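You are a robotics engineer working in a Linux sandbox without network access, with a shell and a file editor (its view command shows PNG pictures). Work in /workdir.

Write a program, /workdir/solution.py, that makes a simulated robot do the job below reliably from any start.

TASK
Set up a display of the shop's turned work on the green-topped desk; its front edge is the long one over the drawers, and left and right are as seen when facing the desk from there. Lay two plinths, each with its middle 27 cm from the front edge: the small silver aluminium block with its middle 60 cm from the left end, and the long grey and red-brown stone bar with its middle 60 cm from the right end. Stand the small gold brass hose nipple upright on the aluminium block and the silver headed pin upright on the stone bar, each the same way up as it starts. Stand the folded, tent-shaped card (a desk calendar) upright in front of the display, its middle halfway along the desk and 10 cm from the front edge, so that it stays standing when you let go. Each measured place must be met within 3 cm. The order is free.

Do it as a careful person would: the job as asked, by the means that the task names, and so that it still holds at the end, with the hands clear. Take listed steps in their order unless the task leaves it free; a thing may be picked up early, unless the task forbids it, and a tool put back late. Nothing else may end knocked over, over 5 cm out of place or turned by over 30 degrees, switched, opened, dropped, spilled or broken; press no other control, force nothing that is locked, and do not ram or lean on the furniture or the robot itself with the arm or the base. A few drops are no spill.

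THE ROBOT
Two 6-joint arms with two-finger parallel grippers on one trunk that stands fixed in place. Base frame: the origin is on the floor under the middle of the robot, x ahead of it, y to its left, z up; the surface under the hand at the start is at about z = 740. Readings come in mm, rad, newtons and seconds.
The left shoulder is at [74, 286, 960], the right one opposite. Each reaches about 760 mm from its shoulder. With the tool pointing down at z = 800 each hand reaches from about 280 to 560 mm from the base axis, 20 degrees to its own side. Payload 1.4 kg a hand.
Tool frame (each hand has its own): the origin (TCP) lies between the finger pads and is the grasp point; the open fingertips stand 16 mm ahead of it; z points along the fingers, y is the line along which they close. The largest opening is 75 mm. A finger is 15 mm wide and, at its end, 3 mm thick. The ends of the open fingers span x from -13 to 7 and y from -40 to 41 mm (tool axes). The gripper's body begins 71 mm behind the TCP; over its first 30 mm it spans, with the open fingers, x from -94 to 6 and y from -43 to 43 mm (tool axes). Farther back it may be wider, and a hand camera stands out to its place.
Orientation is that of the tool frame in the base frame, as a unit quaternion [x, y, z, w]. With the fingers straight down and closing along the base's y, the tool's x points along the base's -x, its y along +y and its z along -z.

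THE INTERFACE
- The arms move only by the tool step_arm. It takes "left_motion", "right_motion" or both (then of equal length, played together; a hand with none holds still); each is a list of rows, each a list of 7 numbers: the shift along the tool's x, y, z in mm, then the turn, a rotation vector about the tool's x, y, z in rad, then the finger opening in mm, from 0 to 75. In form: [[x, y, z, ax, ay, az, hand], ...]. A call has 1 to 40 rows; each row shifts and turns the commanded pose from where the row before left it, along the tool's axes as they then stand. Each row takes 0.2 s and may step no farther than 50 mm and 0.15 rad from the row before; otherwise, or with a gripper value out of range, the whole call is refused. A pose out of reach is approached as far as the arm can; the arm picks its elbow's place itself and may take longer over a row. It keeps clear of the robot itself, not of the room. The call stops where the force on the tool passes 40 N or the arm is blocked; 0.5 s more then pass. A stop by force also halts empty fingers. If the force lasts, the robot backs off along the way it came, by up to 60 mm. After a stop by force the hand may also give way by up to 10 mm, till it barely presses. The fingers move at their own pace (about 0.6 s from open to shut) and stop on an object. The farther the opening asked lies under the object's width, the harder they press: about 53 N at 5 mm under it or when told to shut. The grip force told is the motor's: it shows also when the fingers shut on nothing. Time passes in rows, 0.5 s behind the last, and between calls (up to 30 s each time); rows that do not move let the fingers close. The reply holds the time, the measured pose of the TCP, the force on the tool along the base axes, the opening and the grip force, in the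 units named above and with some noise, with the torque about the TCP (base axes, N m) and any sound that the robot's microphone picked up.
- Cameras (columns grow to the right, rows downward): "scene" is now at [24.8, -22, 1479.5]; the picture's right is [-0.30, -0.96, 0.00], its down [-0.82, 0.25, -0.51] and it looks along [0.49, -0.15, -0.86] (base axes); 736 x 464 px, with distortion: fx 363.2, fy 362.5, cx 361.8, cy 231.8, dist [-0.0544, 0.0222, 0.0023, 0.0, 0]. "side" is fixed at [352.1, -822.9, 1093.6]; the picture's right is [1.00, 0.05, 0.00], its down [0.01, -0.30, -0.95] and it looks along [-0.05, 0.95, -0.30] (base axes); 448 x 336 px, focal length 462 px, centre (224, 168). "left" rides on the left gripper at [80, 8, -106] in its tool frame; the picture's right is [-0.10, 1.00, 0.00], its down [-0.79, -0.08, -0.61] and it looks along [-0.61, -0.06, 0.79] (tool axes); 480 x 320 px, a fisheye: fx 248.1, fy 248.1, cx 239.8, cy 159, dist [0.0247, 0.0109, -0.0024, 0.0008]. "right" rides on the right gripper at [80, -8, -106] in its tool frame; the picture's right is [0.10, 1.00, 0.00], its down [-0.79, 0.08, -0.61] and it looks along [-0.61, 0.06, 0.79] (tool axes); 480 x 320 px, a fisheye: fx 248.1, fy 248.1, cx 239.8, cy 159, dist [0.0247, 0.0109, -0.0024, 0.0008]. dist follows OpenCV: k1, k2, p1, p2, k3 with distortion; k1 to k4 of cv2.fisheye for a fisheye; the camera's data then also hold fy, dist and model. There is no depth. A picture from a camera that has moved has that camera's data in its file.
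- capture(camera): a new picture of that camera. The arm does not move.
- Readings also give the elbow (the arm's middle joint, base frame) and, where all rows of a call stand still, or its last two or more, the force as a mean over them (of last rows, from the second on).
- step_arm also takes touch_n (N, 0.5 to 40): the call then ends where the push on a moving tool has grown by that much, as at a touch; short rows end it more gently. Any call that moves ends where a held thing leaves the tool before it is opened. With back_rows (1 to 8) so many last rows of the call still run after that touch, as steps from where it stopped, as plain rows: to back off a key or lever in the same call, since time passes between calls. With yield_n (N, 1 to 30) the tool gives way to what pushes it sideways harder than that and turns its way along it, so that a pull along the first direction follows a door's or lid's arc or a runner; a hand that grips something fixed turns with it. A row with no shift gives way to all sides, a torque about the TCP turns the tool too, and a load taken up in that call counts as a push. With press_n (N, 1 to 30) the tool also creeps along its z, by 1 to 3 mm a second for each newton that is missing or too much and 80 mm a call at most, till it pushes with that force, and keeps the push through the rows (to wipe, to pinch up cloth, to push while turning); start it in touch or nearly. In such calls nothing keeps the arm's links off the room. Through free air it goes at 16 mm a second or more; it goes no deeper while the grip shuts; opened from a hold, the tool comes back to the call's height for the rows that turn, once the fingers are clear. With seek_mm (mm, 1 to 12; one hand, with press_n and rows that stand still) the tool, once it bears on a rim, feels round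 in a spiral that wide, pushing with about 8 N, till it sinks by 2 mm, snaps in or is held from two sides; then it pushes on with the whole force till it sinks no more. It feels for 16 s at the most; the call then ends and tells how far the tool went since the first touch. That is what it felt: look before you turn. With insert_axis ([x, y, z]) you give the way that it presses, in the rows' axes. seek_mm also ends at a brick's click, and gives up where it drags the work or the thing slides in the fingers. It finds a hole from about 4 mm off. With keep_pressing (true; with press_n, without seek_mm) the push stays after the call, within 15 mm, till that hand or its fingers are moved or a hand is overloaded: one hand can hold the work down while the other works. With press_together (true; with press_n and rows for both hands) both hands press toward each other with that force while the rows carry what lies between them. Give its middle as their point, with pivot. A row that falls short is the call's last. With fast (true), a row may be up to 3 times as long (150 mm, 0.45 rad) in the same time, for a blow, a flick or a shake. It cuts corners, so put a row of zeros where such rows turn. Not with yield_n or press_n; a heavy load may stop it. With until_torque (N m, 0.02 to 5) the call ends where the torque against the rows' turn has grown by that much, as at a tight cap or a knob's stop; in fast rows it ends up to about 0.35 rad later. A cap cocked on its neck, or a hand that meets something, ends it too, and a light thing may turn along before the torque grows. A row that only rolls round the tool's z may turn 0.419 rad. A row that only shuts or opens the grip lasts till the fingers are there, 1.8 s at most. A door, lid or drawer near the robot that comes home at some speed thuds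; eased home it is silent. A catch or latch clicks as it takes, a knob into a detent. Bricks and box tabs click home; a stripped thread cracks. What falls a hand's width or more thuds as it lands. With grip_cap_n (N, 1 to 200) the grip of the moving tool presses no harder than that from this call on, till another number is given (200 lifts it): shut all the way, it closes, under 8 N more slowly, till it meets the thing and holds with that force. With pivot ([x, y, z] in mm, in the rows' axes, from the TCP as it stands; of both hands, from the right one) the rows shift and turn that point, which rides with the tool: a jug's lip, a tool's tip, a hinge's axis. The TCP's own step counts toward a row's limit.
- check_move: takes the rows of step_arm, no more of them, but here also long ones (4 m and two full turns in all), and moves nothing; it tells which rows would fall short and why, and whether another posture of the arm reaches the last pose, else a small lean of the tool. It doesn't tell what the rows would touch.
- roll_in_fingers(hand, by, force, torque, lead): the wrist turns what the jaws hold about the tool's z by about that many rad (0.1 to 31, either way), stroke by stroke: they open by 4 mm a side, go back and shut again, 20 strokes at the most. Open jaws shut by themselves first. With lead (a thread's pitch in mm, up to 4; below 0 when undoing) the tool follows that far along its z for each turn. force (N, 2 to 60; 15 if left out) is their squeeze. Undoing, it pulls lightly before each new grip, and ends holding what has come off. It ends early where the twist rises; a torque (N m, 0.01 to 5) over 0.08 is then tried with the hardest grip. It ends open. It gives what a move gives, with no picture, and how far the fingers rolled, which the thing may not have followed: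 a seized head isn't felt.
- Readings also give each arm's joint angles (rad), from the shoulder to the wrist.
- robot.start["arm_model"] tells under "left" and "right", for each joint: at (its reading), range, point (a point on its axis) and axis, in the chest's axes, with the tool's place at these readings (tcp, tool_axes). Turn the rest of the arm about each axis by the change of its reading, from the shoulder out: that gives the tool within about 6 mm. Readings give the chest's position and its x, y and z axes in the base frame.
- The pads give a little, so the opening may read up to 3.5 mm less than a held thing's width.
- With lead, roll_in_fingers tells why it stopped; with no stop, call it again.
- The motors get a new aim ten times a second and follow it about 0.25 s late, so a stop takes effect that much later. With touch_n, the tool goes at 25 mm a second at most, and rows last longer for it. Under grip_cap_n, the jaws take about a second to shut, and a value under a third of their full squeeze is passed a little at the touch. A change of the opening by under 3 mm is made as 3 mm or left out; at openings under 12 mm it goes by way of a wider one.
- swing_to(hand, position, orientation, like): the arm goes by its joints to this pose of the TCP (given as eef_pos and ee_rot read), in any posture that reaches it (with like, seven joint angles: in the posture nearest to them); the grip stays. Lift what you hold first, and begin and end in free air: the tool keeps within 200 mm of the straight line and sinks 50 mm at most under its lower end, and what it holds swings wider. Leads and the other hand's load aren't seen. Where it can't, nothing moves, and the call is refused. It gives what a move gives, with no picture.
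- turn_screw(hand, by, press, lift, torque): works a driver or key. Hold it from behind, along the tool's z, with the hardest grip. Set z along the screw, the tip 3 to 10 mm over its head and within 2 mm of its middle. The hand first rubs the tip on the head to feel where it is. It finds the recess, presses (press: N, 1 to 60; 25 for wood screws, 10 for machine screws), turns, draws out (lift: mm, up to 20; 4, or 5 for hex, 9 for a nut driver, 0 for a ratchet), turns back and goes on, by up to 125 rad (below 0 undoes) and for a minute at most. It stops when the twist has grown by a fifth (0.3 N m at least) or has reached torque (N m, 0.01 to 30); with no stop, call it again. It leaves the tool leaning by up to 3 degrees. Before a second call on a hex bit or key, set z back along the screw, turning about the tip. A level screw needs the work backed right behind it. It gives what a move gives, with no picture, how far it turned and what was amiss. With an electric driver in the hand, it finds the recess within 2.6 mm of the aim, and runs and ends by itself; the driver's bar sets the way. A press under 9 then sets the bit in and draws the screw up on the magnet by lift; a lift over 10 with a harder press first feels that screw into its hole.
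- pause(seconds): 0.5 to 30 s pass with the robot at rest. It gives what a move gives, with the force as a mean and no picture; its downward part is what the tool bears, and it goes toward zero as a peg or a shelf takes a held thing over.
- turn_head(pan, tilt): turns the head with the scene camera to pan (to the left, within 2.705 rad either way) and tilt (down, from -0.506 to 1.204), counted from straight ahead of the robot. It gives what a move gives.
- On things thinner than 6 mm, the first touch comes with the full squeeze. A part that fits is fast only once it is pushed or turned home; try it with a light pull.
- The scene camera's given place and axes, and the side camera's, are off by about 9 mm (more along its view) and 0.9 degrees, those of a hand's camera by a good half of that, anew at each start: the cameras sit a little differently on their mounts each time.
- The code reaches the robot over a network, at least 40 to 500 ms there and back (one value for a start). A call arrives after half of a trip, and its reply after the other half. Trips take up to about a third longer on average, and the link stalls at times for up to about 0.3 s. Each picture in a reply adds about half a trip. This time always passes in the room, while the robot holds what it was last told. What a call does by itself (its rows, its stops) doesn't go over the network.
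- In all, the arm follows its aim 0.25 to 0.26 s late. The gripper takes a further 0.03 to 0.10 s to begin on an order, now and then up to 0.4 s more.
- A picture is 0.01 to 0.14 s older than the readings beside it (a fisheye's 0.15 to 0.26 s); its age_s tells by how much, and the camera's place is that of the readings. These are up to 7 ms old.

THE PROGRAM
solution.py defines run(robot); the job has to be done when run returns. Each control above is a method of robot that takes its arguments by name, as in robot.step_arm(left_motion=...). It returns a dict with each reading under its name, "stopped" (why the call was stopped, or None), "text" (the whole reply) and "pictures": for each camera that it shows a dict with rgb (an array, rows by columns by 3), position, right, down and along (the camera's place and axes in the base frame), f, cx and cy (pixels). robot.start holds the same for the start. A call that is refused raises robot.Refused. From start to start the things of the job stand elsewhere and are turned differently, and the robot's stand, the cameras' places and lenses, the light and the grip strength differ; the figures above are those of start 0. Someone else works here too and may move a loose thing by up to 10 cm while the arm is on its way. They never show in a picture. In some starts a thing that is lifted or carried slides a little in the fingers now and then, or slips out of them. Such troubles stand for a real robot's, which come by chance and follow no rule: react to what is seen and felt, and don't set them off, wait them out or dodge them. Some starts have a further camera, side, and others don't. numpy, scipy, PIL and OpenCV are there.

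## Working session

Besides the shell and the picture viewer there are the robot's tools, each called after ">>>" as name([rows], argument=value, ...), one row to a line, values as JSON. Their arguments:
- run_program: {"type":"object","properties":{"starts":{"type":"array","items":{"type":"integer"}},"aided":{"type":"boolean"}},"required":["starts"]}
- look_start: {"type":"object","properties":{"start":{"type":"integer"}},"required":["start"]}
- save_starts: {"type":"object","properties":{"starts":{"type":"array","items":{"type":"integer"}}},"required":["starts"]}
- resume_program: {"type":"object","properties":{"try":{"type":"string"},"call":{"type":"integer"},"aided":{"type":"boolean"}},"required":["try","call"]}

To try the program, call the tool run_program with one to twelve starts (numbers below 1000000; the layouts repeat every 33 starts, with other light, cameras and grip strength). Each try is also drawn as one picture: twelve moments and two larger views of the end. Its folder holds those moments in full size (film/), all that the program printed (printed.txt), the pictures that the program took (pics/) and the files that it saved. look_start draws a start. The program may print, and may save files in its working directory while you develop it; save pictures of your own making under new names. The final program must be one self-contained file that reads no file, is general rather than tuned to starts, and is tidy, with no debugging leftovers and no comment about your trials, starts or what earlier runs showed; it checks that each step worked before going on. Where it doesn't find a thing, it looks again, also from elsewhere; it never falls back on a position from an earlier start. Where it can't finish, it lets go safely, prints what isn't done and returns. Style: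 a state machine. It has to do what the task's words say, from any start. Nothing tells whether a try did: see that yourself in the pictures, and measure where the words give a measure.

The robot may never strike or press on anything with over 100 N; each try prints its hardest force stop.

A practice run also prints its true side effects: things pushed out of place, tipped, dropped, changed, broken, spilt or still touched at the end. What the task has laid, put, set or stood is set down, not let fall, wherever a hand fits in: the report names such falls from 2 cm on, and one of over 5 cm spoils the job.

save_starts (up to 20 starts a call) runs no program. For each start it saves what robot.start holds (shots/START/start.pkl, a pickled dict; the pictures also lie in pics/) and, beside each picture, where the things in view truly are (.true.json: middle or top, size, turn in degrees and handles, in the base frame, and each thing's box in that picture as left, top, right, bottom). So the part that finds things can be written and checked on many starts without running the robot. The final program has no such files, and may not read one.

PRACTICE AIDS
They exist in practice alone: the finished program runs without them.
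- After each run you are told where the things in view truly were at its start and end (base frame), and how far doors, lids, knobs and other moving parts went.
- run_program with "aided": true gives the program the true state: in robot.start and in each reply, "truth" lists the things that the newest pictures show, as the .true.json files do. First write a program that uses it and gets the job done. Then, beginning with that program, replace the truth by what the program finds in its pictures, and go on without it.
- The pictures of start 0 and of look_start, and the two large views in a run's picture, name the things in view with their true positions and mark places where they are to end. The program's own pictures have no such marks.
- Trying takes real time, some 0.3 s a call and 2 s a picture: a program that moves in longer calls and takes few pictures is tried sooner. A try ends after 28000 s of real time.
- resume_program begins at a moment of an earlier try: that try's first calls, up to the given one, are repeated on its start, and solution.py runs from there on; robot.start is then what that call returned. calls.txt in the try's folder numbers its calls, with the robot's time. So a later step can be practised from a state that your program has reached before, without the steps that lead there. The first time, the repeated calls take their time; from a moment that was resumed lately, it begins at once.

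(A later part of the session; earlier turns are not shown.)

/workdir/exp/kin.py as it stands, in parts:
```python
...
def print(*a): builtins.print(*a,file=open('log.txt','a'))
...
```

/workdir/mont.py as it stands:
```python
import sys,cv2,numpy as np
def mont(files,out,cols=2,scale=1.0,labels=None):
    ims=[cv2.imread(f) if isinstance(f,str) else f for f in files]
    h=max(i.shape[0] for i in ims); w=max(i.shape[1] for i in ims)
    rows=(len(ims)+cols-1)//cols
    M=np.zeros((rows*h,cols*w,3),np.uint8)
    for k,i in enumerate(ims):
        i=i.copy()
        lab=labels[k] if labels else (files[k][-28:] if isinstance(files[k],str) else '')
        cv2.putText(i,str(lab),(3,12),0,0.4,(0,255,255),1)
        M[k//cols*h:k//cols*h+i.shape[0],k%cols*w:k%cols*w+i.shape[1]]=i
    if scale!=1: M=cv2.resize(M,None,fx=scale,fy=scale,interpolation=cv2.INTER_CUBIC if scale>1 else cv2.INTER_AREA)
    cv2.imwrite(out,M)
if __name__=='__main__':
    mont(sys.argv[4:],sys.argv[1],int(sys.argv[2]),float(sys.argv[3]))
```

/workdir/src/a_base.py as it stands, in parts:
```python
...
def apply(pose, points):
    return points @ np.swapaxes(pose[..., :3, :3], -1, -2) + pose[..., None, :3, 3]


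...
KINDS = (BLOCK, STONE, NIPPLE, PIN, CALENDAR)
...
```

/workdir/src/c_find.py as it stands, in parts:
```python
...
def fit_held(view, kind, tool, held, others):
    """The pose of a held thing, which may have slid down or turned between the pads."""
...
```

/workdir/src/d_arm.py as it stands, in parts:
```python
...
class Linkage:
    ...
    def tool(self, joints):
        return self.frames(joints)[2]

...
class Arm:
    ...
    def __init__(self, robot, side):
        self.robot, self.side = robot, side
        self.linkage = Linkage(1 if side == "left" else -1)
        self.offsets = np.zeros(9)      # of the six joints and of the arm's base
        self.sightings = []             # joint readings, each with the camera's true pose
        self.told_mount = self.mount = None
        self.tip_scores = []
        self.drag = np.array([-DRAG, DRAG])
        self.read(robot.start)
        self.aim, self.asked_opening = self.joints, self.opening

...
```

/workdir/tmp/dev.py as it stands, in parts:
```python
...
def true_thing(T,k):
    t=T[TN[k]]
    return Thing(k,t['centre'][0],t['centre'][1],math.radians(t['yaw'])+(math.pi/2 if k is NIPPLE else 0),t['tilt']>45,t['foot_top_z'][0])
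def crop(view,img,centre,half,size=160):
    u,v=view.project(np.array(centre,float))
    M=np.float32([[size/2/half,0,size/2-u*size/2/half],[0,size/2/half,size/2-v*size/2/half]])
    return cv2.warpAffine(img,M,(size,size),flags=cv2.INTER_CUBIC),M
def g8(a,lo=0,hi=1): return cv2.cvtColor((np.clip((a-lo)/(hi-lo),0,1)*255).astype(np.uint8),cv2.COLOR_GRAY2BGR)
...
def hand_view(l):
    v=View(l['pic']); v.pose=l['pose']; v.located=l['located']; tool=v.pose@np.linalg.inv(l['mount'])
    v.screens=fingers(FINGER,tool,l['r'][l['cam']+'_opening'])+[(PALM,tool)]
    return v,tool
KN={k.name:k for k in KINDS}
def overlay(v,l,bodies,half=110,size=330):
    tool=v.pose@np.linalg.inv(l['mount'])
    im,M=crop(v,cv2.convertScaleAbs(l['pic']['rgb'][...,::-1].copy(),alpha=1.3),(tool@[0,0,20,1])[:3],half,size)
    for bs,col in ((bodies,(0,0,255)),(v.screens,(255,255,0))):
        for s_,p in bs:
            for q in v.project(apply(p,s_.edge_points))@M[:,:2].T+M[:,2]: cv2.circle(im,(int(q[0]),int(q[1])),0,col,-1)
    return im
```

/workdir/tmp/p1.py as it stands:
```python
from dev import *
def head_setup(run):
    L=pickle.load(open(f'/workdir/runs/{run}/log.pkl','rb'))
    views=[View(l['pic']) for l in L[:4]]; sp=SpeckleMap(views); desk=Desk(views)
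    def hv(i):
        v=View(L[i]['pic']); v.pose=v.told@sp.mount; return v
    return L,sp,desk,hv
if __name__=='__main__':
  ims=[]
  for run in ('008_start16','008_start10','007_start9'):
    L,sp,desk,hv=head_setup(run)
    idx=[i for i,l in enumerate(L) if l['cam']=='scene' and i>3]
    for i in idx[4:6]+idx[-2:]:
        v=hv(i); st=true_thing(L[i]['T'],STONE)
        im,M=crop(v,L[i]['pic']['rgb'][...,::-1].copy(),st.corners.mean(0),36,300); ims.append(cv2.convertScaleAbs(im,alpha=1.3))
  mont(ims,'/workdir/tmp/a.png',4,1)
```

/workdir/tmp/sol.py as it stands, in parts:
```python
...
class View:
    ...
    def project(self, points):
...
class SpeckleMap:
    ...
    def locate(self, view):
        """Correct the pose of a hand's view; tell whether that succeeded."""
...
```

>>> run_program(starts=[31,14,15,23,19,28], aided=true)

```text
start 31: the program ran to its end; ended at 2 s after 19 calls; force stops 0; side effects: none; picture: runs/009_start31/film.png
truly, at the start (base frame, mm): aluminium block middle [489.0, 26.0, 750.0], turned 18.0 degrees; order desk top top [630.0, 0.0, 740.0], turned -90.0 degrees; oil stone middle [481.0, -241.0, 754.0], turned 90.0 degrees; hose nipple middle [629.0, 108.0, 755.0], turned 7.0 degrees; headed pin middle [715.0, -316.0, 760.0], turned 169.0 degrees; desk calendar middle [504.0, 215.0, 805.0], turned 90.0 degrees; order desk first drawer middle [481.0, 225.0, 623.0], slid to 0.0 (shut 0.0, open 335.0); order desk second drawer middle [481.0, -225.0, 623.0], slid to 0.0 (shut 0.0, open 335.0); mug middle [567.0, -500.0, 787.0], turned -50.0 degrees; hole punch lever middle [450.0, 498.0, 798.0], turned to -0.0 degrees (shut 0.0, open 16.0)
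truly, at the end (base frame, mm): aluminium block middle [489.0, 26.0, 750.0], turned 18.0 degrees; order desk top top [630.0, 0.0, 740.0], turned -90.0 degrees; oil stone middle [481.0, -241.0, 754.0], turned 90.0 degrees; hose nipple middle [629.0, 108.0, 755.0], turned 7.0 degrees; headed pin middle [715.0, -316.0, 760.0], turned 169.0 degrees; desk calendar middle [504.0, 215.0, 805.0], turned 90.0 degrees; order desk first drawer middle [481.0, 225.0, 623.0], slid to 0.0 (shut 0.0, open 335.0); order desk second drawer middle [481.0, -225.0, 623.0], slid to 0.0 (shut 0.0, open 335.0); mug middle [567.0, -500.0, 787.0], turned -50.0 degrees; hole punch lever middle [450.0, 498.0, 798.0], turned to -0.0 degrees (shut 0.0, open 16.0)
truly, parts that move: order desk first drawer slides from 0 (shut) to 335 (open) mm: 0 at the start, 0 to 0 on the way, 0 at the end; order desk second drawer slides from 0 (shut) to 335 (open) mm: 0 at the start, 0 to 0 on the way, 0 at the end; hole punch lever turns from 0 (shut) to 16 (open) degrees: -0 at the start, -0 to -0 on the way, -0 at the end
MAP: 75.1 is not a number from 0 to 75
MAP: 75.1 is not a number from 0 to 75
MAP: 75.1 is not a number from 0 to 75
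MAP: 75.1 is not a number from 0 to 75
MAP: 75.1 is not a number from 0 to 75
MAP: 75.1 is not a number from 0 to 75
MAP: 75.1 is not a number from 0 to 75
MAP: 75.1 is not a number from 0 to 75
MAP: 75.1 is not a number from 0 to 75
MAP: 75.1 is not a number from 0 to 75
MAP: 75.1 is not a number from 0 to 75
MAP: 75.1 is not a number from 0 to 75
MAP: 75.1 is not a number from 0 to 75
MAP: 75.1 is not a number from 0 to 75
MAP: 75.1 is not a number from 0 to 75
MAP: 75.1 is not a number from 0 to 75
MAP: 75.1 is not a number from 0 to 75
MAP: 75.1 is not a number from 0 to 75
MAP: 75.1 is not a number from 0 to 75
Not seen in its place: aluminium block, stone bar, hose nipple, headed pin, desk calendar

start 14: the program ran to its end; ended at 621 s after 374 calls; force stops 0; side effects: none; picture: runs/009_start14/film.png
truly, at the start (base frame, mm): aluminium block middle [345.0, -72.0, 750.0], turned 68.0 degrees; order desk top top [630.0, 50.0, 740.0], turned -90.0 degrees; oil stone middle [362.0, -176.0, 754.0], turned 90.0 degrees; hose nipple middle [487.0, -230.0, 755.0], turned -57.0 degrees; headed pin middle [587.0, -238.0, 760.0], turned 57.0 degrees; desk calendar middle [485.0, 278.0, 805.0], turned 90.0 degrees; order desk second drawer middle [481.0, -175.0, 623.0], slid to 0.0 (shut 0.0, open 335.0); mug middle [460.0, -577.0, 787.0], turned -50.0 degrees
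truly, at the end (base frame, mm): aluminium block middle [571.0, 148.0, 750.0], turned 89.0 degrees; order desk top top [630.0, 50.0, 740.0], turned -90.0 degrees; oil stone middle [574.0, -46.0, 754.0], turned 90.0 degrees; hose nipple middle [572.0, 149.0, 775.0], turned 6.0 degrees; headed pin middle [576.0, -44.0, 788.0], turned 57.0 degrees; desk calendar middle [401.0, 51.0, 805.0], turned 90.0 degrees; hole punch lever middle [450.0, 548.0, 798.0], turned to -0.0 degrees (shut 0.0, open 16.0); mug middle [460.0, -577.0, 787.0], turned -50.0 degrees
truly, parts that move: order desk second drawer slides from 0 (shut) to 335 (open) mm: 0 at the start, 0 to 0 on the way, 0 at the end; hole punch lever turns from 0 (shut) to 16 (open) degrees: -0 at the start, -0 to -0 on the way, -0 at the end; order desk first drawer slides from 0 (shut) to 335 (open) mm: 0 at the start, 0 to 0 on the way, 0 at the end; desk phone zero key slides from 0 (shut) to 2 (open) mm: -0 at the start, -0 to -0 on the way, -0 at the end; desk phone nine key slides from 0 (shut) to 2 (open) mm: -0 at the start, -0 to -0 on the way, -0 at the end
CARRY: the aluminium block has slid in the fingers
CARRY: the aluminium block has slid in the fingers
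CARRY: the aluminium block has slid in the fingers
CARRY: the aluminium block has slid in the fingers
CARRY: the aluminium block has slid in the fingers
CARRY: the aluminium block has slid in the fingers
CARRY: there is no free way for the hose nipple
The display is set up.

start 15: the program ran to its end; ended at 701 s after 462 calls; force stops 0; side effects: none; picture: runs/009_start15/film.png
truly, at the start (base frame, mm): aluminium block middle [412.0, 68.0, 750.0], turned -23.0 degrees; order desk top top [630.0, 0.0, 740.0], turned -90.0 degrees; oil stone middle [415.0, -33.0, 754.0], turned 90.0 degrees; hose nipple middle [499.0, 53.0, 755.0], turned -175.0 degrees; headed pin middle [430.0, -344.0, 760.0], turned 140.0 degrees; desk calendar middle [558.0, 232.0, 805.0], turned 90.0 degrees; order desk second drawer middle [481.0, -225.0, 623.0], slid to 0.0 (shut 0.0, open 335.0); mug middle [497.0, -500.0, 787.0], turned -50.0 degrees; order desk first drawer middle [481.0, 225.0, 623.0], slid to 0.0 (shut 0.0, open 335.0); hole punch lever middle [450.0, 498.0, 798.0], turned to -0.0 degrees (shut 0.0, open 16.0)
truly, at the end (base frame, mm): aluminium block middle [412.0, 68.0, 750.0], turned -23.0 degrees; order desk top top [630.0, 0.0, 740.0], turned -90.0 degrees; oil stone middle [380.0, -37.0, 754.0], turned 79.0 degrees; hose nipple middle [499.0, 53.0, 755.0], turned -175.0 degrees; headed pin middle [430.0, -344.0, 760.0], turned 140.0 degrees; desk calendar middle [558.0, 232.0, 805.0], turned 90.0 degrees; hole punch lever middle [450.0, 498.0, 798.0], turned to -0.0 degrees (shut 0.0, open 16.0)
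truly, parts that move: order desk second drawer slides from 0 (shut) to 335 (open) mm: 0 at the start, 0 to 0 on the way, 0 at the end; order desk first drawer slides from 0 (shut) to 335 (open) mm: 0 at the start, 0 to 0 on the way, 0 at the end; hole punch lever turns from 0 (shut) to 16 (open) degrees: -0 at the start, -0 to -0 on the way, -0 at the end
CARRY: the stone bar has slid in the fingers
CARRY: the stone bar has slid in the fingers
CARRY: the stone bar has slid in the fingers
CARRY: the stone bar has slid in the fingers
CARRY: the stone bar has slid in the fingers
CARRY: the stone bar has slid in the fingers
CARRY: the stone bar has slid in the fingers
CARRY: the stone bar has slid in the fingers
CARRY: the stone bar has slid in the fingers
CARRY: the stone bar has slid in the fingers
CARRY: the stone bar has slid in the fingers
CARRY: the stone bar has slid in the fingers
CARRY: the stone bar has slid in the fingers
CARRY: the stone bar has slid in the fingers
CARRY: the stone bar has slid in the fingers
CARRY: the stone bar has slid in the fingers
Not seen in its place: aluminium block, stone bar, hose nipple, headed pin, desk calendar

start 23: the program ran to its end; ended at 3 s after 19 calls; force stops 0; side effects: none; picture: runs/009_start23/film.png
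truly, at the start (base frame, mm): aluminium block middle [249.0, 128.0, 750.0], turned -68.0 degrees; order desk top top [530.0, 0.0, 740.0], turned -90.0 degrees; oil stone middle [230.0, -76.0, 754.0], turned 90.0 degrees; hose nipple middle [359.0, -40.0, 755.0], turned 177.0 degrees; headed pin middle [250.0, -187.0, 760.0], turned -5.0 degrees; desk calendar middle [279.0, 350.0, 805.0], turned 90.0 degrees; mug middle [307.0, -500.0, 787.0], turned -50.0 degrees; order desk first drawer middle [381.0, 225.0, 623.0], slid to 0.0 (shut 0.0, open 335.0); order desk second drawer middle [381.0, -225.0, 623.0], slid to 0.0 (shut 0.0, open 335.0); handset middle [677.0, -416.0, 806.0], turned -103.0 degrees; ring binder middle [680.0, 264.0, 899.0], turned -90.0 degrees; desk phone zero key middle [621.0, -506.0, 778.0], slid to -0.0 (shut 0.0, open 2.0); pen middle [706.0, -175.0, 815.0], turned 29.0 degrees; pencil middle [703.0, -144.0, 829.0], turned -29.0 degrees; desk phone nine key middle [636.0, -529.0, 784.0], slid to -0.0 (shut 0.0, open 2.0); ring binder middle [680.0, 344.0, 899.0], turned -90.0 degrees
truly, at the end (base frame, mm): aluminium block middle [249.0, 128.0, 750.0], turned -68.0 degrees; order desk top top [530.0, 0.0, 740.0], turned -90.0 degrees; oil stone middle [230.0, -76.0, 754.0], turned 90.0 degrees; hose nipple middle [359.0, -40.0, 755.0], turned 177.0 degrees; headed pin middle [250.0, -187.0, 760.0], turned -5.0 degrees; desk calendar middle [279.0, 350.0, 805.0], turned 90.0 degrees; mug middle [307.0, -500.0, 787.0], turned -50.0 degrees; order desk first drawer middle [381.0, 225.0, 623.0], slid to 0.0 (shut 0.0, open 335.0); order desk second drawer middle [381.0, -225.0, 623.0], slid to 0.0 (shut 0.0, open 335.0); handset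 middle [677.0, -416.0, 806.0], turned -103.0 degrees; ring binder middle [680.0, 264.0, 899.0], turned -90.0 degrees; desk phone zero key middle [621.0, -506.0, 778.0], slid to -0.0 (shut 0.0, open 2.0); pen middle [706.0, -175.0, 815.0], turned 29.0 degrees; pencil middle [703.0, -144.0, 829.0], turned -29.0 degrees; desk phone nine key middle [636.0, -529.0, 784.0], slid to -0.0 (shut 0.0, open 2.0); ring binder middle [680.0, 344.0, 899.0], turned -90.0 degrees
truly, parts that move: order desk first drawer slides from 0 (shut) to 335 (open) mm: 0 at the start, 0 to 0 on the way, 0 at the end; order desk second drawer slides from 0 (shut) to 335 (open) mm: 0 at the start, 0 to 0 on the way, 0 at the end; desk phone zero key slides from 0 (shut) to 2 (open) mm: -0 at the start, -0 to -0 on the way, -0 at the end; desk phone nine key slides from 0 (shut) to 2 (open) mm: -0 at the start, -0 to -0 on the way, -0 at the end
MAP: 75.1 is not a number from 0 to 75
MAP: 75.1 is not a number from 0 to 75
MAP: 75.1 is not a number from 0 to 75
MAP: 75.1 is not a number from 0 to 75
MAP: 75.1 is not a number from 0 to 75
MAP: 75.1 is not a number from 0 to 75
MAP: 75.1 is not a number from 0 to 75
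MAP: 75.1 is not a number from 0 to 75
MAP: 75.1 is not a number from 0 to 75
MAP: 75.1 is not a number from 0 to 75
MAP: 75.1 is not a number from 0 to 75
MAP: 75.1 is not a number from 0 to 75
MAP: 75.1 is not a number from 0 to 75
MAP: 75.1 is not a number from 0 to 75
MAP: 75.1 is not a number from 0 to 75
MAP: 75.1 is not a number from 0 to 75
MAP: 75.1 is not a number from 0 to 75
MAP: 75.1 is not a number from 0 to 75
MAP: 75.1 is not a number from 0 to 75
Not seen in its place: aluminium block, stone bar, hose nipple, headed pin, desk calendar

start 19: the program ran to its end; ended at 548 s after 242 calls; force stops 0; side effects: none; picture: runs/009_start19/film.png
truly, at the start (base frame, mm): aluminium block middle [354.0, 64.0, 750.0], turned 92.0 degrees; order desk top top [580.0, -50.0, 740.0], turned -90.0 degrees; oil stone middle [362.0, -184.0, 754.0], turned 90.0 degrees; hose nipple middle [525.0, 120.0, 755.0], turned 34.0 degrees; headed pin middle [426.0, -258.0, 760.0], turned 67.0 degrees; desk calendar middle [382.0, 204.0, 805.0], turned 90.0 degrees; mug middle [410.0, -483.0, 787.0], turned -50.0 degrees; order desk second drawer middle [431.0, -275.0, 623.0], slid to 0.0 (shut 0.0, open 335.0); order desk first drawer middle [431.0, 175.0, 623.0], slid to 0.0 (shut 0.0, open 335.0); pencil middle [753.0, -194.0, 829.0], turned -29.0 degrees; pen middle [756.0, -225.0, 815.0], turned 29.0 degrees; hole punch lever middle [400.0, 448.0, 798.0], turned to -0.0 degrees (shut 0.0, open 16.0); pen middle [779.0, -238.0, 815.0], turned 91.0 degrees; hole punch middle [410.0, 450.0, 759.0], turned -78.0 degrees; ring binder middle [730.0, 214.0, 899.0], turned -90.0 degrees; marker pen middle [783.0, -193.0, 811.0], turned 17.0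 degrees
truly, at the end (base frame, mm): aluminium block middle [522.0, 53.0, 750.0], turned 46.0 degrees; order desk top top [580.0, -50.0, 740.0], turned -90.0 degrees; oil stone middle [523.0, -148.0, 754.0], turned 90.0 degrees; hose nipple middle [523.0, 51.0, 775.0], turned 37.0 degrees; headed pin middle [520.0, -147.0, 788.0], turned 48.0 degrees; desk calendar middle [353.0, -51.0, 805.0], turned 90.0 degrees; mug middle [410.0, -483.0, 787.0], turned -50.0 degrees; hole punch lever middle [400.0, 448.0, 798.0], turned to -0.0 degrees (shut 0.0, open 16.0); hole punch middle [410.0, 450.0, 759.0], turned -78.0 degrees
truly, parts that move: order desk second drawer slides from 0 (shut) to 335 (open) mm: 0 at the start, 0 to 0 on the way, 0 at the end; order desk first drawer slides from 0 (shut) to 335 (open) mm: 0 at the start, 0 to 0 on the way, 0 at the end; hole punch lever turns from 0 (shut) to 16 (open) degrees: -0 at the start, -0 to -0 on the way, -0 at the end; desk phone zero key slides from 0 (shut) to 2 (open) mm: -0 at the start, -0 to -0 on the way, -0 at the end; desk phone nine key slides from 0 (shut) to 2 (open) mm: -0 at the start, -0 to -0 on the way, -0 at the end
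APPROACH: the stone bar is not where it was
CARRY: the aluminium block has slid in the fingers
CARRY: the aluminium block has slid in the fingers
The display is set up.

start 28: the program ran to its end; ended at 390 s after 230 calls; force stops 0; side effects: none; picture: runs/009_start28/film.png
truly, at the start (base frame, mm): aluminium block middle [397.0, 170.0, 750.0], turned 56.0 degrees; order desk top top [580.0, 50.0, 740.0], turned -90.0 degrees; oil stone middle [419.0, -13.0, 754.0], turned 90.0 degrees; hose nipple middle [487.0, 63.0, 755.0], turned 134.0 degrees; headed pin middle [565.0, -144.0, 760.0], turned 71.0 degrees; desk calendar middle [528.0, 257.0, 805.0], turned 90.0 degrees; order desk first drawer middle [431.0, 275.0, 623.0], slid to 0.0 (shut 0.0, open 335.0); hole punch lever middle [400.0, 548.0, 798.0], turned to -0.0 degrees (shut 0.0, open 16.0); ring binder middle [730.0, 314.0, 899.0], turned -90.0 degrees; hole punch middle [410.0, 550.0, 759.0], turned -78.0 degrees; order desk second drawer middle [431.0, -175.0, 623.0], slid to 0.0 (shut 0.0, open 335.0); ring binder middle [730.0, 394.0, 899.0], turned -90.0 degrees; mug middle [516.0, -450.0, 787.0], turned -50.0 degrees; ring binder middle [730.0, 473.0, 899.0], turned -90.0 degrees
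truly, at the end (base frame, mm): aluminium block middle [517.0, 156.0, 750.0], turned 59.0 degrees; order desk top top [580.0, 50.0, 740.0], turned -90.0 degrees; oil stone middle [520.0, -52.0, 754.0], turned 90.0 degrees; hose nipple middle [515.0, 153.0, 775.0], turned 147.0 degrees; headed pin middle [519.0, -52.0, 788.0], turned 86.0 degrees; desk calendar middle [353.0, 48.0, 805.0], turned 91.0 degrees; hole punch lever middle [400.0, 548.0, 798.0], turned to -0.0 degrees (shut 0.0, open 16.0); hole punch middle [410.0, 550.0, 759.0], turned -78.0 degrees
truly, parts that move: order desk first drawer slides from 0 (shut) to 335 (open) mm: 0 at the start, 0 to 0 on the way, 0 at the end; hole punch lever turns from 0 (shut) to 16 (open) degrees: -0 at the start, -0 to -0 on the way, -0 at the end; order desk second drawer slides from 0 (shut) to 335 (open) mm: 0 at the start, 0 to 0 on the way, 0 at the end
APPROACH: the stone bar is not where it was
APPROACH: the aluminium block is not where it was
GRASP: the fingers are 27 mm apart on the desk calendar
The display is set up.
```

```bash
cd /workdir; cat > tmp/sum.sh <<'E'
#!/bin/bash
for d in "$@"; do echo "== $d $(grep real= $d/log.txt | tail -1)"; grep -E "MOVE|SETBACK|SEARCH|STOPPED|TEXT|Error|NOT LOC" $d/log.txt | cut -c1-170; done
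E
chmod +x tmp/sum.sh; tmp/sum.sh runs/009_*
```

```text
== runs/009_start14 PLAN t=620 real=1558
  MOVE block [345. -72.] yaw67 s0.85 err[0.3 0. ] -> [575. 149.] yaw90 left lean24 op64 cost1.9
    look 8 NOT LOCATED [345. -69. 761.] op 64.0 mount [-2.3 -0.6  2.6] 
    look 9 NOT LOCATED [346. -69. 777.] op 37.2 mount [-2.3 -0.6  2.6] held err(world) [ 3.3  0.4 -0.5]
  SETBACK the aluminium block has slid in the fingers
  MOVE block [361. -66.] yaw67 s0.76 err[0.9 0.6] -> [575. 149.] yaw90 left lean24 op64 cost1.8
    look 15 NOT LOCATED [365. -63. 760.] op 64.2 mount [-2.3 -0.6  2.4] 
    look 16 NOT LOCATED [365. -62. 776.] op 37.4 mount [-2.3 -0.6  2.4] held err(world) [-3.5 -2.  -0.9]
  SETBACK the aluminium block has slid in the fingers
  MOVE block [550.  95.] yaw86 s0.72 err[2.  0.8] -> [575. 149.] yaw90 left lean24 op64 cost1.8
    look 24 NOT LOCATED [551. 100. 760.] op 64.5 mount [-2.3 -0.6  2.7] 
  SETBACK the aluminium block has slid in the fingers
  MOVE block [546.  94.] yaw85 s0.71 err[ 1.6 -0. ] -> [575. 149.] yaw90 left lean24 op64 cost1.8
    look 31 NOT LOCATED [547.  97. 764.] op 64.5 mount [-2.4 -0.6  3. ] 
  SETBACK the aluminium block has slid in the fingers
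  MOVE block [542.  95.] yaw85 s0.70 err[1.5 0.5] -> [575. 149.] yaw90 left lean24 op64 cost1.8
    look 38 NOT LOCATED [545.  99. 762.] op 64.5 mount [-2.4 -0.6  3.1] 
  SETBACK the aluminium block has slid in the fingers
  MOVE block [538.  96.] yaw84 s0.71 err[1.6 0.8] -> [575. 149.] yaw90 left lean24 op64 cost1.8
  SETBACK the aluminium block has slid in the fingers
  MOVE bar [ 362. -175.] yaw91 s0.76 err[0.1 0.7] -> [575. -50.] yaw90 right lean-30 op66 cost2.6
  MOVE pin [ 587. -239.] yaw0 s0.57 err[-0.1 -1.4] -> [575. -46.] yaw-0 right lean24 op40 cost1.6
  MOVE calendar [487. 278.] yaw91 s0.78 err[ 2.3 -0.3] -> [405.  50.] yaw90 left lean0 op48 cost0.9
  MOVE nipple [ 487. -229.] yaw45 s0.89 err[0.3 0.6] -> [571. 149.] yaw60 left lean46 op42 cost5.7
    look 83 NOT LOCATED [ 487. -225.  769.] op 42.1 mount [-2.4 -0.6  3.4] 
  SETBACK there is no free way for the hose nipple
  MOVE nipple [ 496. -237.] yaw45 s0.89 err[ 1.2 -0.2] -> [ 380. -120.] yaw60 right lean0 op42 cost5.8
  MOVE nipple [ 377. -120.] yaw94 s0.86 err[1.3 1. ] -> [571. 149.] yaw105 left lean24 op42 cost1.3
== runs/009_start15 PLAN t=701 real=1700
  MOVE bar [415. -33.] yaw-91 s0.80 err[-0.4  0.3] -> [ 576. -100.] yaw270 right lean36 op66 cost2.3
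  SETBACK the stone bar has slid in the fingers
  MOVE bar [411. -35.] yaw-89 s0.53 err[ 0.1 -0.2] -> [ 576. -100.] yaw270 right lean36 op66 cost2.3
  SETBACK the stone bar has slid in the fingers
  MOVE bar [408. -35.] yaw-91 s0.79 err[-0.8  0.1] -> [ 576. -100.] yaw270 right lean36 op66 cost2.3
  SETBACK the stone bar has slid in the fingers
  MOVE bar [405. -36.] yaw-93 s0.77 err[-0.8  0.4] -> [ 576. -100.] yaw270 right lean36 op66 cost2.2
  SETBACK the stone bar has slid in the fingers
  MOVE bar [402. -38.] yaw-93 s0.52 err[ 0.  -0.1] -> [ 576. -100.] yaw270 right lean36 op66 cost2.2
  SETBACK the stone bar has slid in the fingers
  MOVE bar [404. -37.] yaw-95 s0.77 err[-0.4 -0.9] -> [ 576. -100.] yaw270 right lean36 op66 cost2.2
  SETBACK the stone bar has slid in the fingers
  MOVE bar [397. -39.] yaw-95 s0.80 err[-0.6 -0. ] -> [ 576. -100.] yaw270 right lean36 op66 cost2.2
  SETBACK the stone bar has slid in the fingers
  MOVE bar [392. -43.] yaw-97 s0.78 err[-0.2  0.8] -> [ 576. -100.] yaw270 right lean36 op66 cost2.2
  SETBACK the stone bar has slid in the fingers
  MOVE bar [390. -44.] yaw-98 s0.77 err[-0.6  0.2] -> [ 576. -100.] yaw270 right lean36 op66 cost2.2
  SETBACK the stone bar has slid in the fingers
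  MOVE bar [388. -43.] yaw-99 s0.75 err[-0.6  0.1] -> [ 576. -100.] yaw270 right lean36 op66 cost2.2
  SETBACK the stone bar has slid in the fingers
  MOVE bar [384. -42.] yaw-99 s0.76 err[-0.1  0.5] -> [ 576. -100.] yaw270 right lean36 op66 cost2.2
  SETBACK the stone bar has slid in the fingers
  MOVE bar [381. -41.] yaw-100 s0.76 err[-0.8  0. ] -> [ 576. -100.] yaw270 right lean36 op66 cost2.2
  SETBACK the stone bar has slid in the fingers
  MOVE bar [380. -42.] yaw-100 s0.75 err[-0.1  0.3] -> [ 576. -100.] yaw270 right lean36 op66 cost2.2
  SETBACK the stone bar has slid in the fingers
  MOVE bar [377. -41.] yaw-101 s0.76 err[-0.6  1. ] -> [ 576. -100.] yaw270 right lean36 op66 cost2.2
  SETBACK the stone bar has slid in the fingers
  MOVE bar [376. -42.] yaw-101 s0.77 err[0.  0.3] -> [ 576. -100.] yaw270 right lean36 op66 cost2.2
  SETBACK the stone bar has slid in the fingers
  MOVE bar [379. -39.] yaw-102 s0.77 err[-0.3 -0. ] -> [ 576. -100.] yaw270 right lean36 op66 cost2.2
  SETBACK the stone bar has slid in the fingers
== runs/009_start19 PLAN t=547 real=1321
SEARCH t=26 real=55
  MOVE bar [ 361. -183.] yaw91 s0.70 err[-0.6  0.7] -> [ 526. -148.] yaw90 right lean0 op66 cost1.5
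  SETBACK the stone bar is not where it was
  MOVE bar [ 291. -167.] yaw-86 s0.72 err[-0.4  1.4] -> [ 526. -148.] yaw270 right lean0 op66 cost1.5
  MOVE block [354.  65.] yaw91 s0.81 err[0.  0.7] -> [525.  51.] yaw60 right lean36 op64 cost2.3
  SETBACK the aluminium block has slid in the fingers
  MOVE block [354.  59.] yaw92 s0.83 err[-0.   1.1] -> [525.  51.] yaw45 right lean24 op64 cost2.0
  SETBACK the aluminium block has slid in the fingers
  MOVE nipple [526. 121.] yaw3 s0.97 err[1.  0.7] -> [523.  52.] yaw15 left lean12 op42 cost1.1
  MOVE pin [ 427. -257.] yaw0 s0.50 err[0.6 1.5] -> [ 523. -147.] yaw345 right lean0 op40 cost1.3
  MOVE calendar [383. 205.] yaw91 s0.73 err[1.5 0.7] -> [356. -49.] yaw90 left lean0 op48 cost0.8
== runs/009_start23 MAP t=0 real=0
== runs/009_start28 PLAN t=390 real=1007
  MOVE bar [419. -12.] yaw91 s0.75 err[-0.4  1. ] -> [526. -49.] yaw90 right lean24 op66 cost1.7
  SETBACK the stone bar is not where it was
  MOVE bar [348.  -7.] yaw-86 s0.74 err[-1.  -0.3] -> [526. -49.] yaw270 right lean24 op66 cost1.7
  MOVE pin [ 564. -145.] yaw0 s0.60 err[-1.  -0.7] -> [520. -51.] yaw15 right lean12 op40 cost1.4
  MOVE block [397. 169.] yaw55 s0.77 err[ 0.3 -0.7] -> [517. 150.] yaw60 right lean46 op64 cost3.9
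  SETBACK the aluminium block is not where it was
    look 33 NOT LOCATED [379. 143. 819.] op 63.8 mount [3.7 4.1 1. ] 
  MOVE block [397. 169.] yaw55 s0.75 err[ 0.3 -0.7] -> [517. 150.] yaw60 right lean46 op64 cost3.9
    look 37 NOT LOCATED [380. 141. 822.] op 63.8 mount [3.9 4.1 0.7] 
    look 42 NOT LOCATED [506. 126. 824.] op 64.3 mount [3.9 4.1 0.6] 
  MOVE nipple [488.  63.] yaw1 s0.88 err[0.9 0.4] -> [516. 156.] yaw0 left lean0 op42 cost1.0
  MOVE calendar [530. 257.] yaw89 s0.63 err[2.  0.3] -> [356.  50.] yaw90 left lean0 op48 cost0.9
  SETBACK the fingers are 27 mm apart on the desk calendar
  MOVE calendar [526. 257.] yaw89 s0.76 err[1.4 0.3] -> [356.  50.] yaw90 left lean0 op48 cost0.9
== runs/009_start31 MAP t=0 real=0
```

```bash
cd /workdir && sed -i 's/self.aim, self.asked_opening = self.joints, self.opening/self.aim, self.asked_opening = self.joints, 75/' src/d_arm.py; for s in 14 15 19; do grep -vE "drive|fit |TRUE" runs/009_start$s/log.txt | grep -B2 "has slid" | grep -v "^--" | grep -v SETB | head -12 | cut -c1-150; done
cat > tmp/s1.py <<'E'
from dev import *
ims=[]
for run,idx in (('009_start14',(9,19,25,32)),('009_start15',(9,16,23,30)),('009_start19',None)):
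    L=pickle.load(open(f'/workdir/runs/{run}/log.pkl','rb'))
    if idx is None: idx=[i for i,l in enumerate(L) if l.get('held') is not None and l['kind']=='aluminium block'][:4]
    for i in idx:
        l=L[i]; v,tool=hand_view(l); k=KN[l['kind']]
        oth=[true_thing(l['T'],o) for o in KINDS if o is not k]
        P=fit_held(v,k,tool,l['held'],oth); E=tool@np.linalg.inv(l['held'])
        im=overlay(v,l,[(s,P) for s in k.solids],half=100,size=320)
        _,M=crop(v,l['pic']['rgb'],(tool@[0,0,20,1])[:3],100,320)
        for s in k.solids:
            for q in v.project(apply(E,s.edge_points))@M[:,:2].T+M[:,2]: cv2.circle(im,(int(q[0]),int(q[1])),1,(0,255,0),-1)
        ims.append(im)
mont(ims,'/workdir/tmp/a.png',4,1)
E
cd tmp; python s1.py
```

```text
    look 9 NOT LOCATED [346. -69. 777.] op 37.2 mount [-2.3 -0.6  2.6] held err(world) [ 3.3  0.4 -0.5]
    seat [-2.7  0.  -8.1] 4.0
    look 18 ok [553. 101. 774.] op 37.4 mount [-2.3 -0.6  2.4] held err(world) [-2.2 -3.9 -1.4]
    seat [8.8 0.  7.8] -30.0
    look 25 ok [551. 101. 777.] op 37.4 mount [-2.3 -0.6  2.7] held err(world) [-1.8 -5.1 -1.9]
    seat [15.7  0.   4.9] -28.0
    look 32 ok [543. 101. 773.] op 37.4 mount [-2.4 -0.6  3. ] held err(world) [-1.6 -2.  -0.8]
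    seat [ 9.8 -0.   6.1] -30.0
    look 39 ok [538. 102. 768.] op 37.4 mount [-2.4 -0.6  3.1] held err(world) [-1.4 -1.4  1.8]
    seat [17.5  0.   5.9] -28.0
    look 48 ok [573. 152. 772.] op 37.2 mount [-2.4 -0.6  3.1] held err(world) [-1.  -0.5 -3.8]
    seat [8.2 0.  3.5] -30.0
    look 9 ok [411. -39. 773.] op 39.8 mount [3.5 0.6 4.9] held err(world) [-1.6 -2.   0.5]
    seat [ -4.2  -0.  -12.6] -16.0
    look 16 ok [408. -42. 774.] op 39.8 mount [3.5 0.5 4.8] held err(world) [ 0.1 -0.4 -0.2]
    seat [ -4.2   0.  -12. ] -16.0
    look 23 ok [405. -43. 773.] op 39.8 mount [3.5 0.5 4.9] held err(world) [-0.7 -0.3 -1.3]
    seat [ -3.6  -0.  -11.8] -16.0
    look 30 ok [403. -42. 774.] op 39.8 mount [3.4 0.4 5.2] held err(world) [ 0.4 -2.4  0.2]
    seat [ -6.6  -0.  -10.4] -16.0
    look 37 ok [400. -44. 775.] op 39.8 mount [3.3 0.3 5.4] held err(world) [ 0.7 -0.6 -0.4]
    seat [ -4.2  -0.  -12.6] -16.0
    look 44 ok [397. -45. 771.] op 39.8 mount [3.3 0.4 5. ] held err(world) [-0.4 -0.7 -2.1]
    seat [ -6.    0.  -12.4] -17.0
    look 36 ok [354.  59. 775.] op 37.4 mount [ 9.   1.1 -8.4] held err(world) [-0.1  2.6 -3.9]
    seat [ 34.6   0.  -12. ] -20.0
    look 45 ok [519.  49. 774.] op 37.4 mount [ 9.6  1.5 -9.4] held err(world) [ 2.4  2.2 -2. ]
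    seat [ 5.3 -0.  -6.6] 0.0Traceback (most recent call last):
    m, n = a.shape[-2:]
    ^^^^
ValueError: not enough values to unpack (expected 2, got 0)

During handling of the above exception, another exception occurred:

Traceback (most recent call last):
  File "/workdir/tmp/s1.py", line 9, in <module>
    P=fit_held(v,k,tool,l['held'],oth); E=tool@np.linalg.inv(l['held'])
  File "/workdir/tmp/sol.py", line 672, in fit_held
    expected = pose = tool @ np.linalg.inv(held)
                             ~~~~~~~~~~~~~^^^^^^
numpy.linalg.LinAlgError: 0-dimensional array given. Array must be at least two-dimensional
```

View /workdir/tmp/a.png

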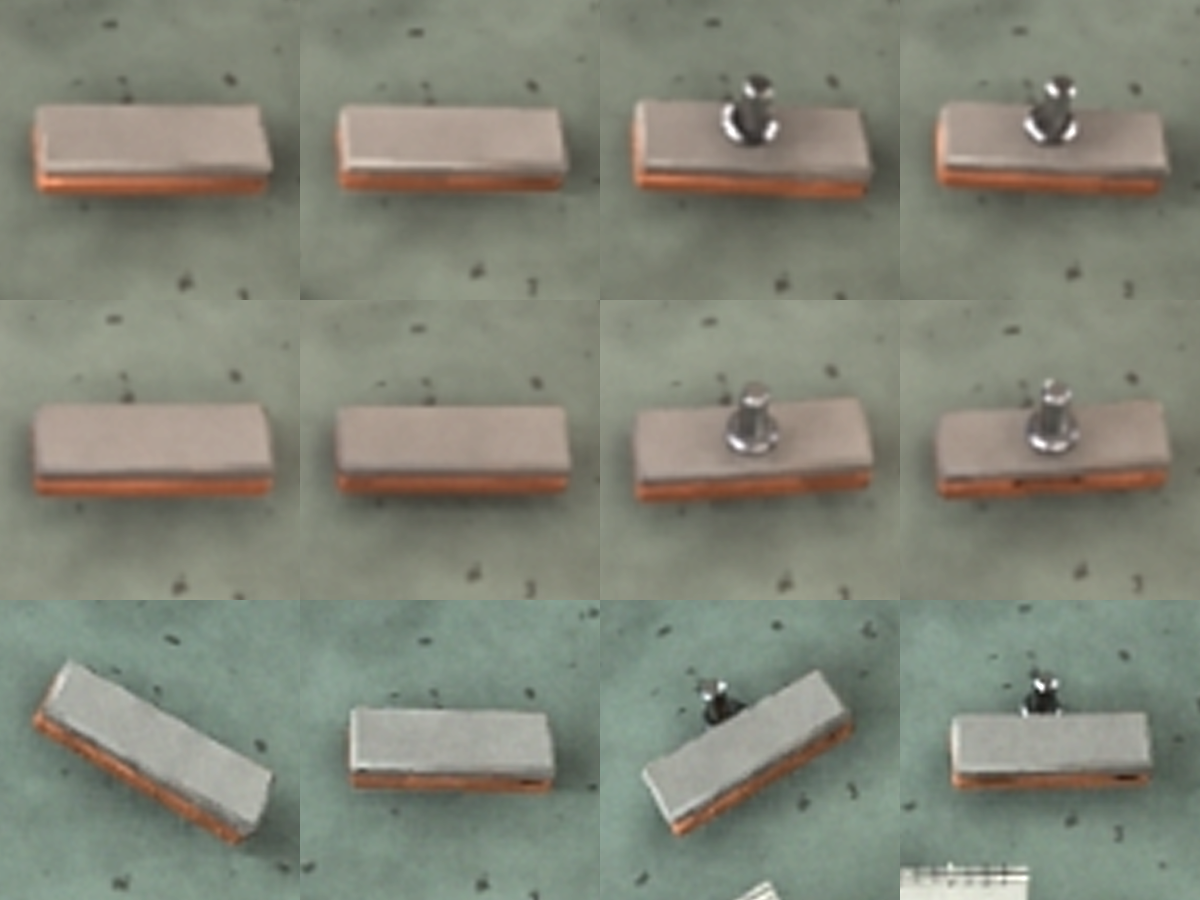

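```bash
cd /workdir/tmp && sed -i 's/(9,19,25,32)/(9,18,25,32)/' s1.py && python s1.py
```

```text
(no output)
```

View /workdir/tmp/a.png

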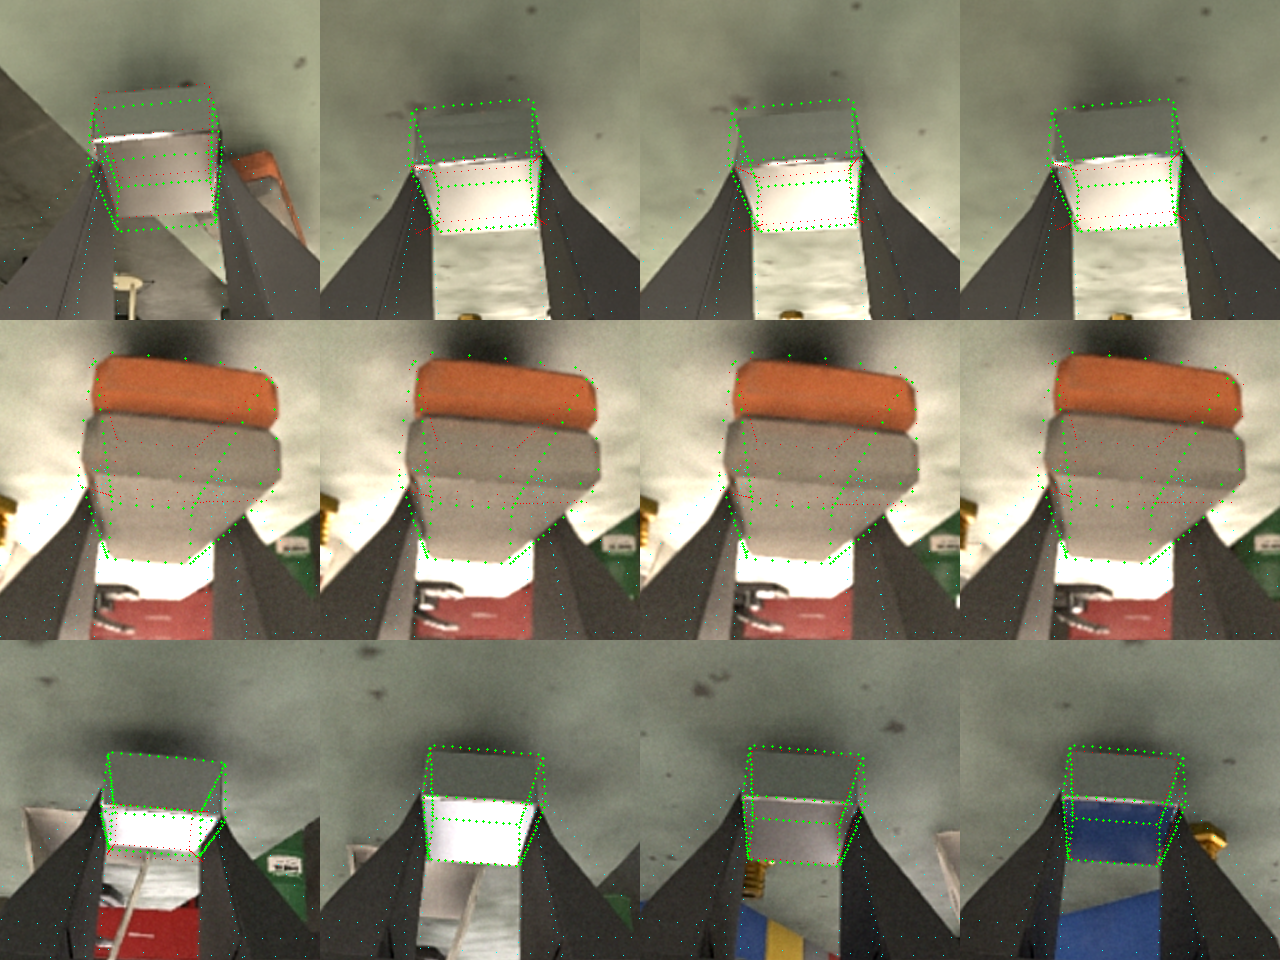

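```bash
cd /workdir/tmp && cat > s2.py <<'E'
from p1 import *
ims=[]
for run,idx in (('009_start14',(8,15,24,31,83)),('009_start28',(32,33,37,42))):
    L,sp,desk,hv=head_setup(run)
    om=sp.match; ofp=sp.fit_pose; oa=sp.agreeing
    def m(*a,**k):
        r=om(*a,**k); print('match',len(r[0]),end=' '); return r
    def fp(*a):
        e=ofp(*a); print('good',(e<2).sum(),'of',len(e),end=' | '); return e
    sp.match=m; sp.fit_pose=fp
    for i in idx:
        l=L[i]; v,tool=hand_view(l); print('\n',run,i,end=': '); g=v.pose; ok=sp.locate(v); print(ok,end='')
        ims.append(np.hstack([cv2.resize(l['pic']['rgb'][...,::-1],None,fx=.66,fy=.66),cv2.resize(g8(v.foreign,0,1.1),None,fx=.66,fy=.66)]))
mont(ims,'/workdir/tmp/a.png',2,1)
E
python s2.py; echo; grep -v drive ../runs/009_start28/log.txt | grep -B8 -A3 "block is not where" | cut -c1-150
```

```text
 009_start14 8: match 102 good 14 of 44 | match 21 good 13 of 21 | match 12 good 10 of 12 | False
 009_start14 15: match 92 good 4 of 21 | match 32 good 17 of 32 | match 20 good 20 of 20 | False
 009_start14 24: match 111 good 16 of 34 | match 17 good 8 of 17 | match 8 good 6 of 8 | False
 009_start14 31: match 111 good 20 of 34 | match 33 good 21 of 33 | match 21 good 21 of 21 | False
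 009_start14 83: match 152 good 14 of 23 | match 28 good 14 of 28 | match 12 good 10 of 12 | False
 009_start28 32: match 153 good 32 of 47 | match 56 good 36 of 56 | match 49 good 36 of 49 | True
 009_start28 33: match 156 good 13 of 43 | match 43 good 23 of 43 | match 25 good 24 of 25 | False
 009_start28 37: match 153 good 24 of 50 | match 64 good 30 of 64 | match 19 good 15 of 19 | False
 009_start28 42: match 19 good 13 of 13 | match 13 good 13 of 13 | match 14 good 14 of 14 | False
  MOVE block [397. 169.] yaw55 s0.77 err[ 0.3 -0.7] -> [517. 150.] yaw60 right lean46 op64 cost3.9
APPROACH t=156 real=377
    look 30 ok [375. 140. 936.] op 63.8 mount [3.5 4.  1.4] 
    look 31 ok [372. 143. 823.] op 63.8 mount [3.5 4.  1.2] 
    fit 1 block [388. 165.] yaw55 s0.61 err[-9.1 -4.8]
    fit 3 block [393. 169.] yaw52 s0.53 err[-4.4 -0.8]
    look 32 ok [398. 162. 757.] op 63.8 mount [3.6 4.  1.1] 
    fit 1 block [407. 166.] yaw38 s0.66 err[10.3 -3.6]
  SETBACK the aluminium block is not where it was
RECOVER t=172 real=412
WITHDRAW t=172 real=412
    look 33 NOT LOCATED [379. 143. 819.] op 63.8 mount [3.7 4.1 1. ] 
```

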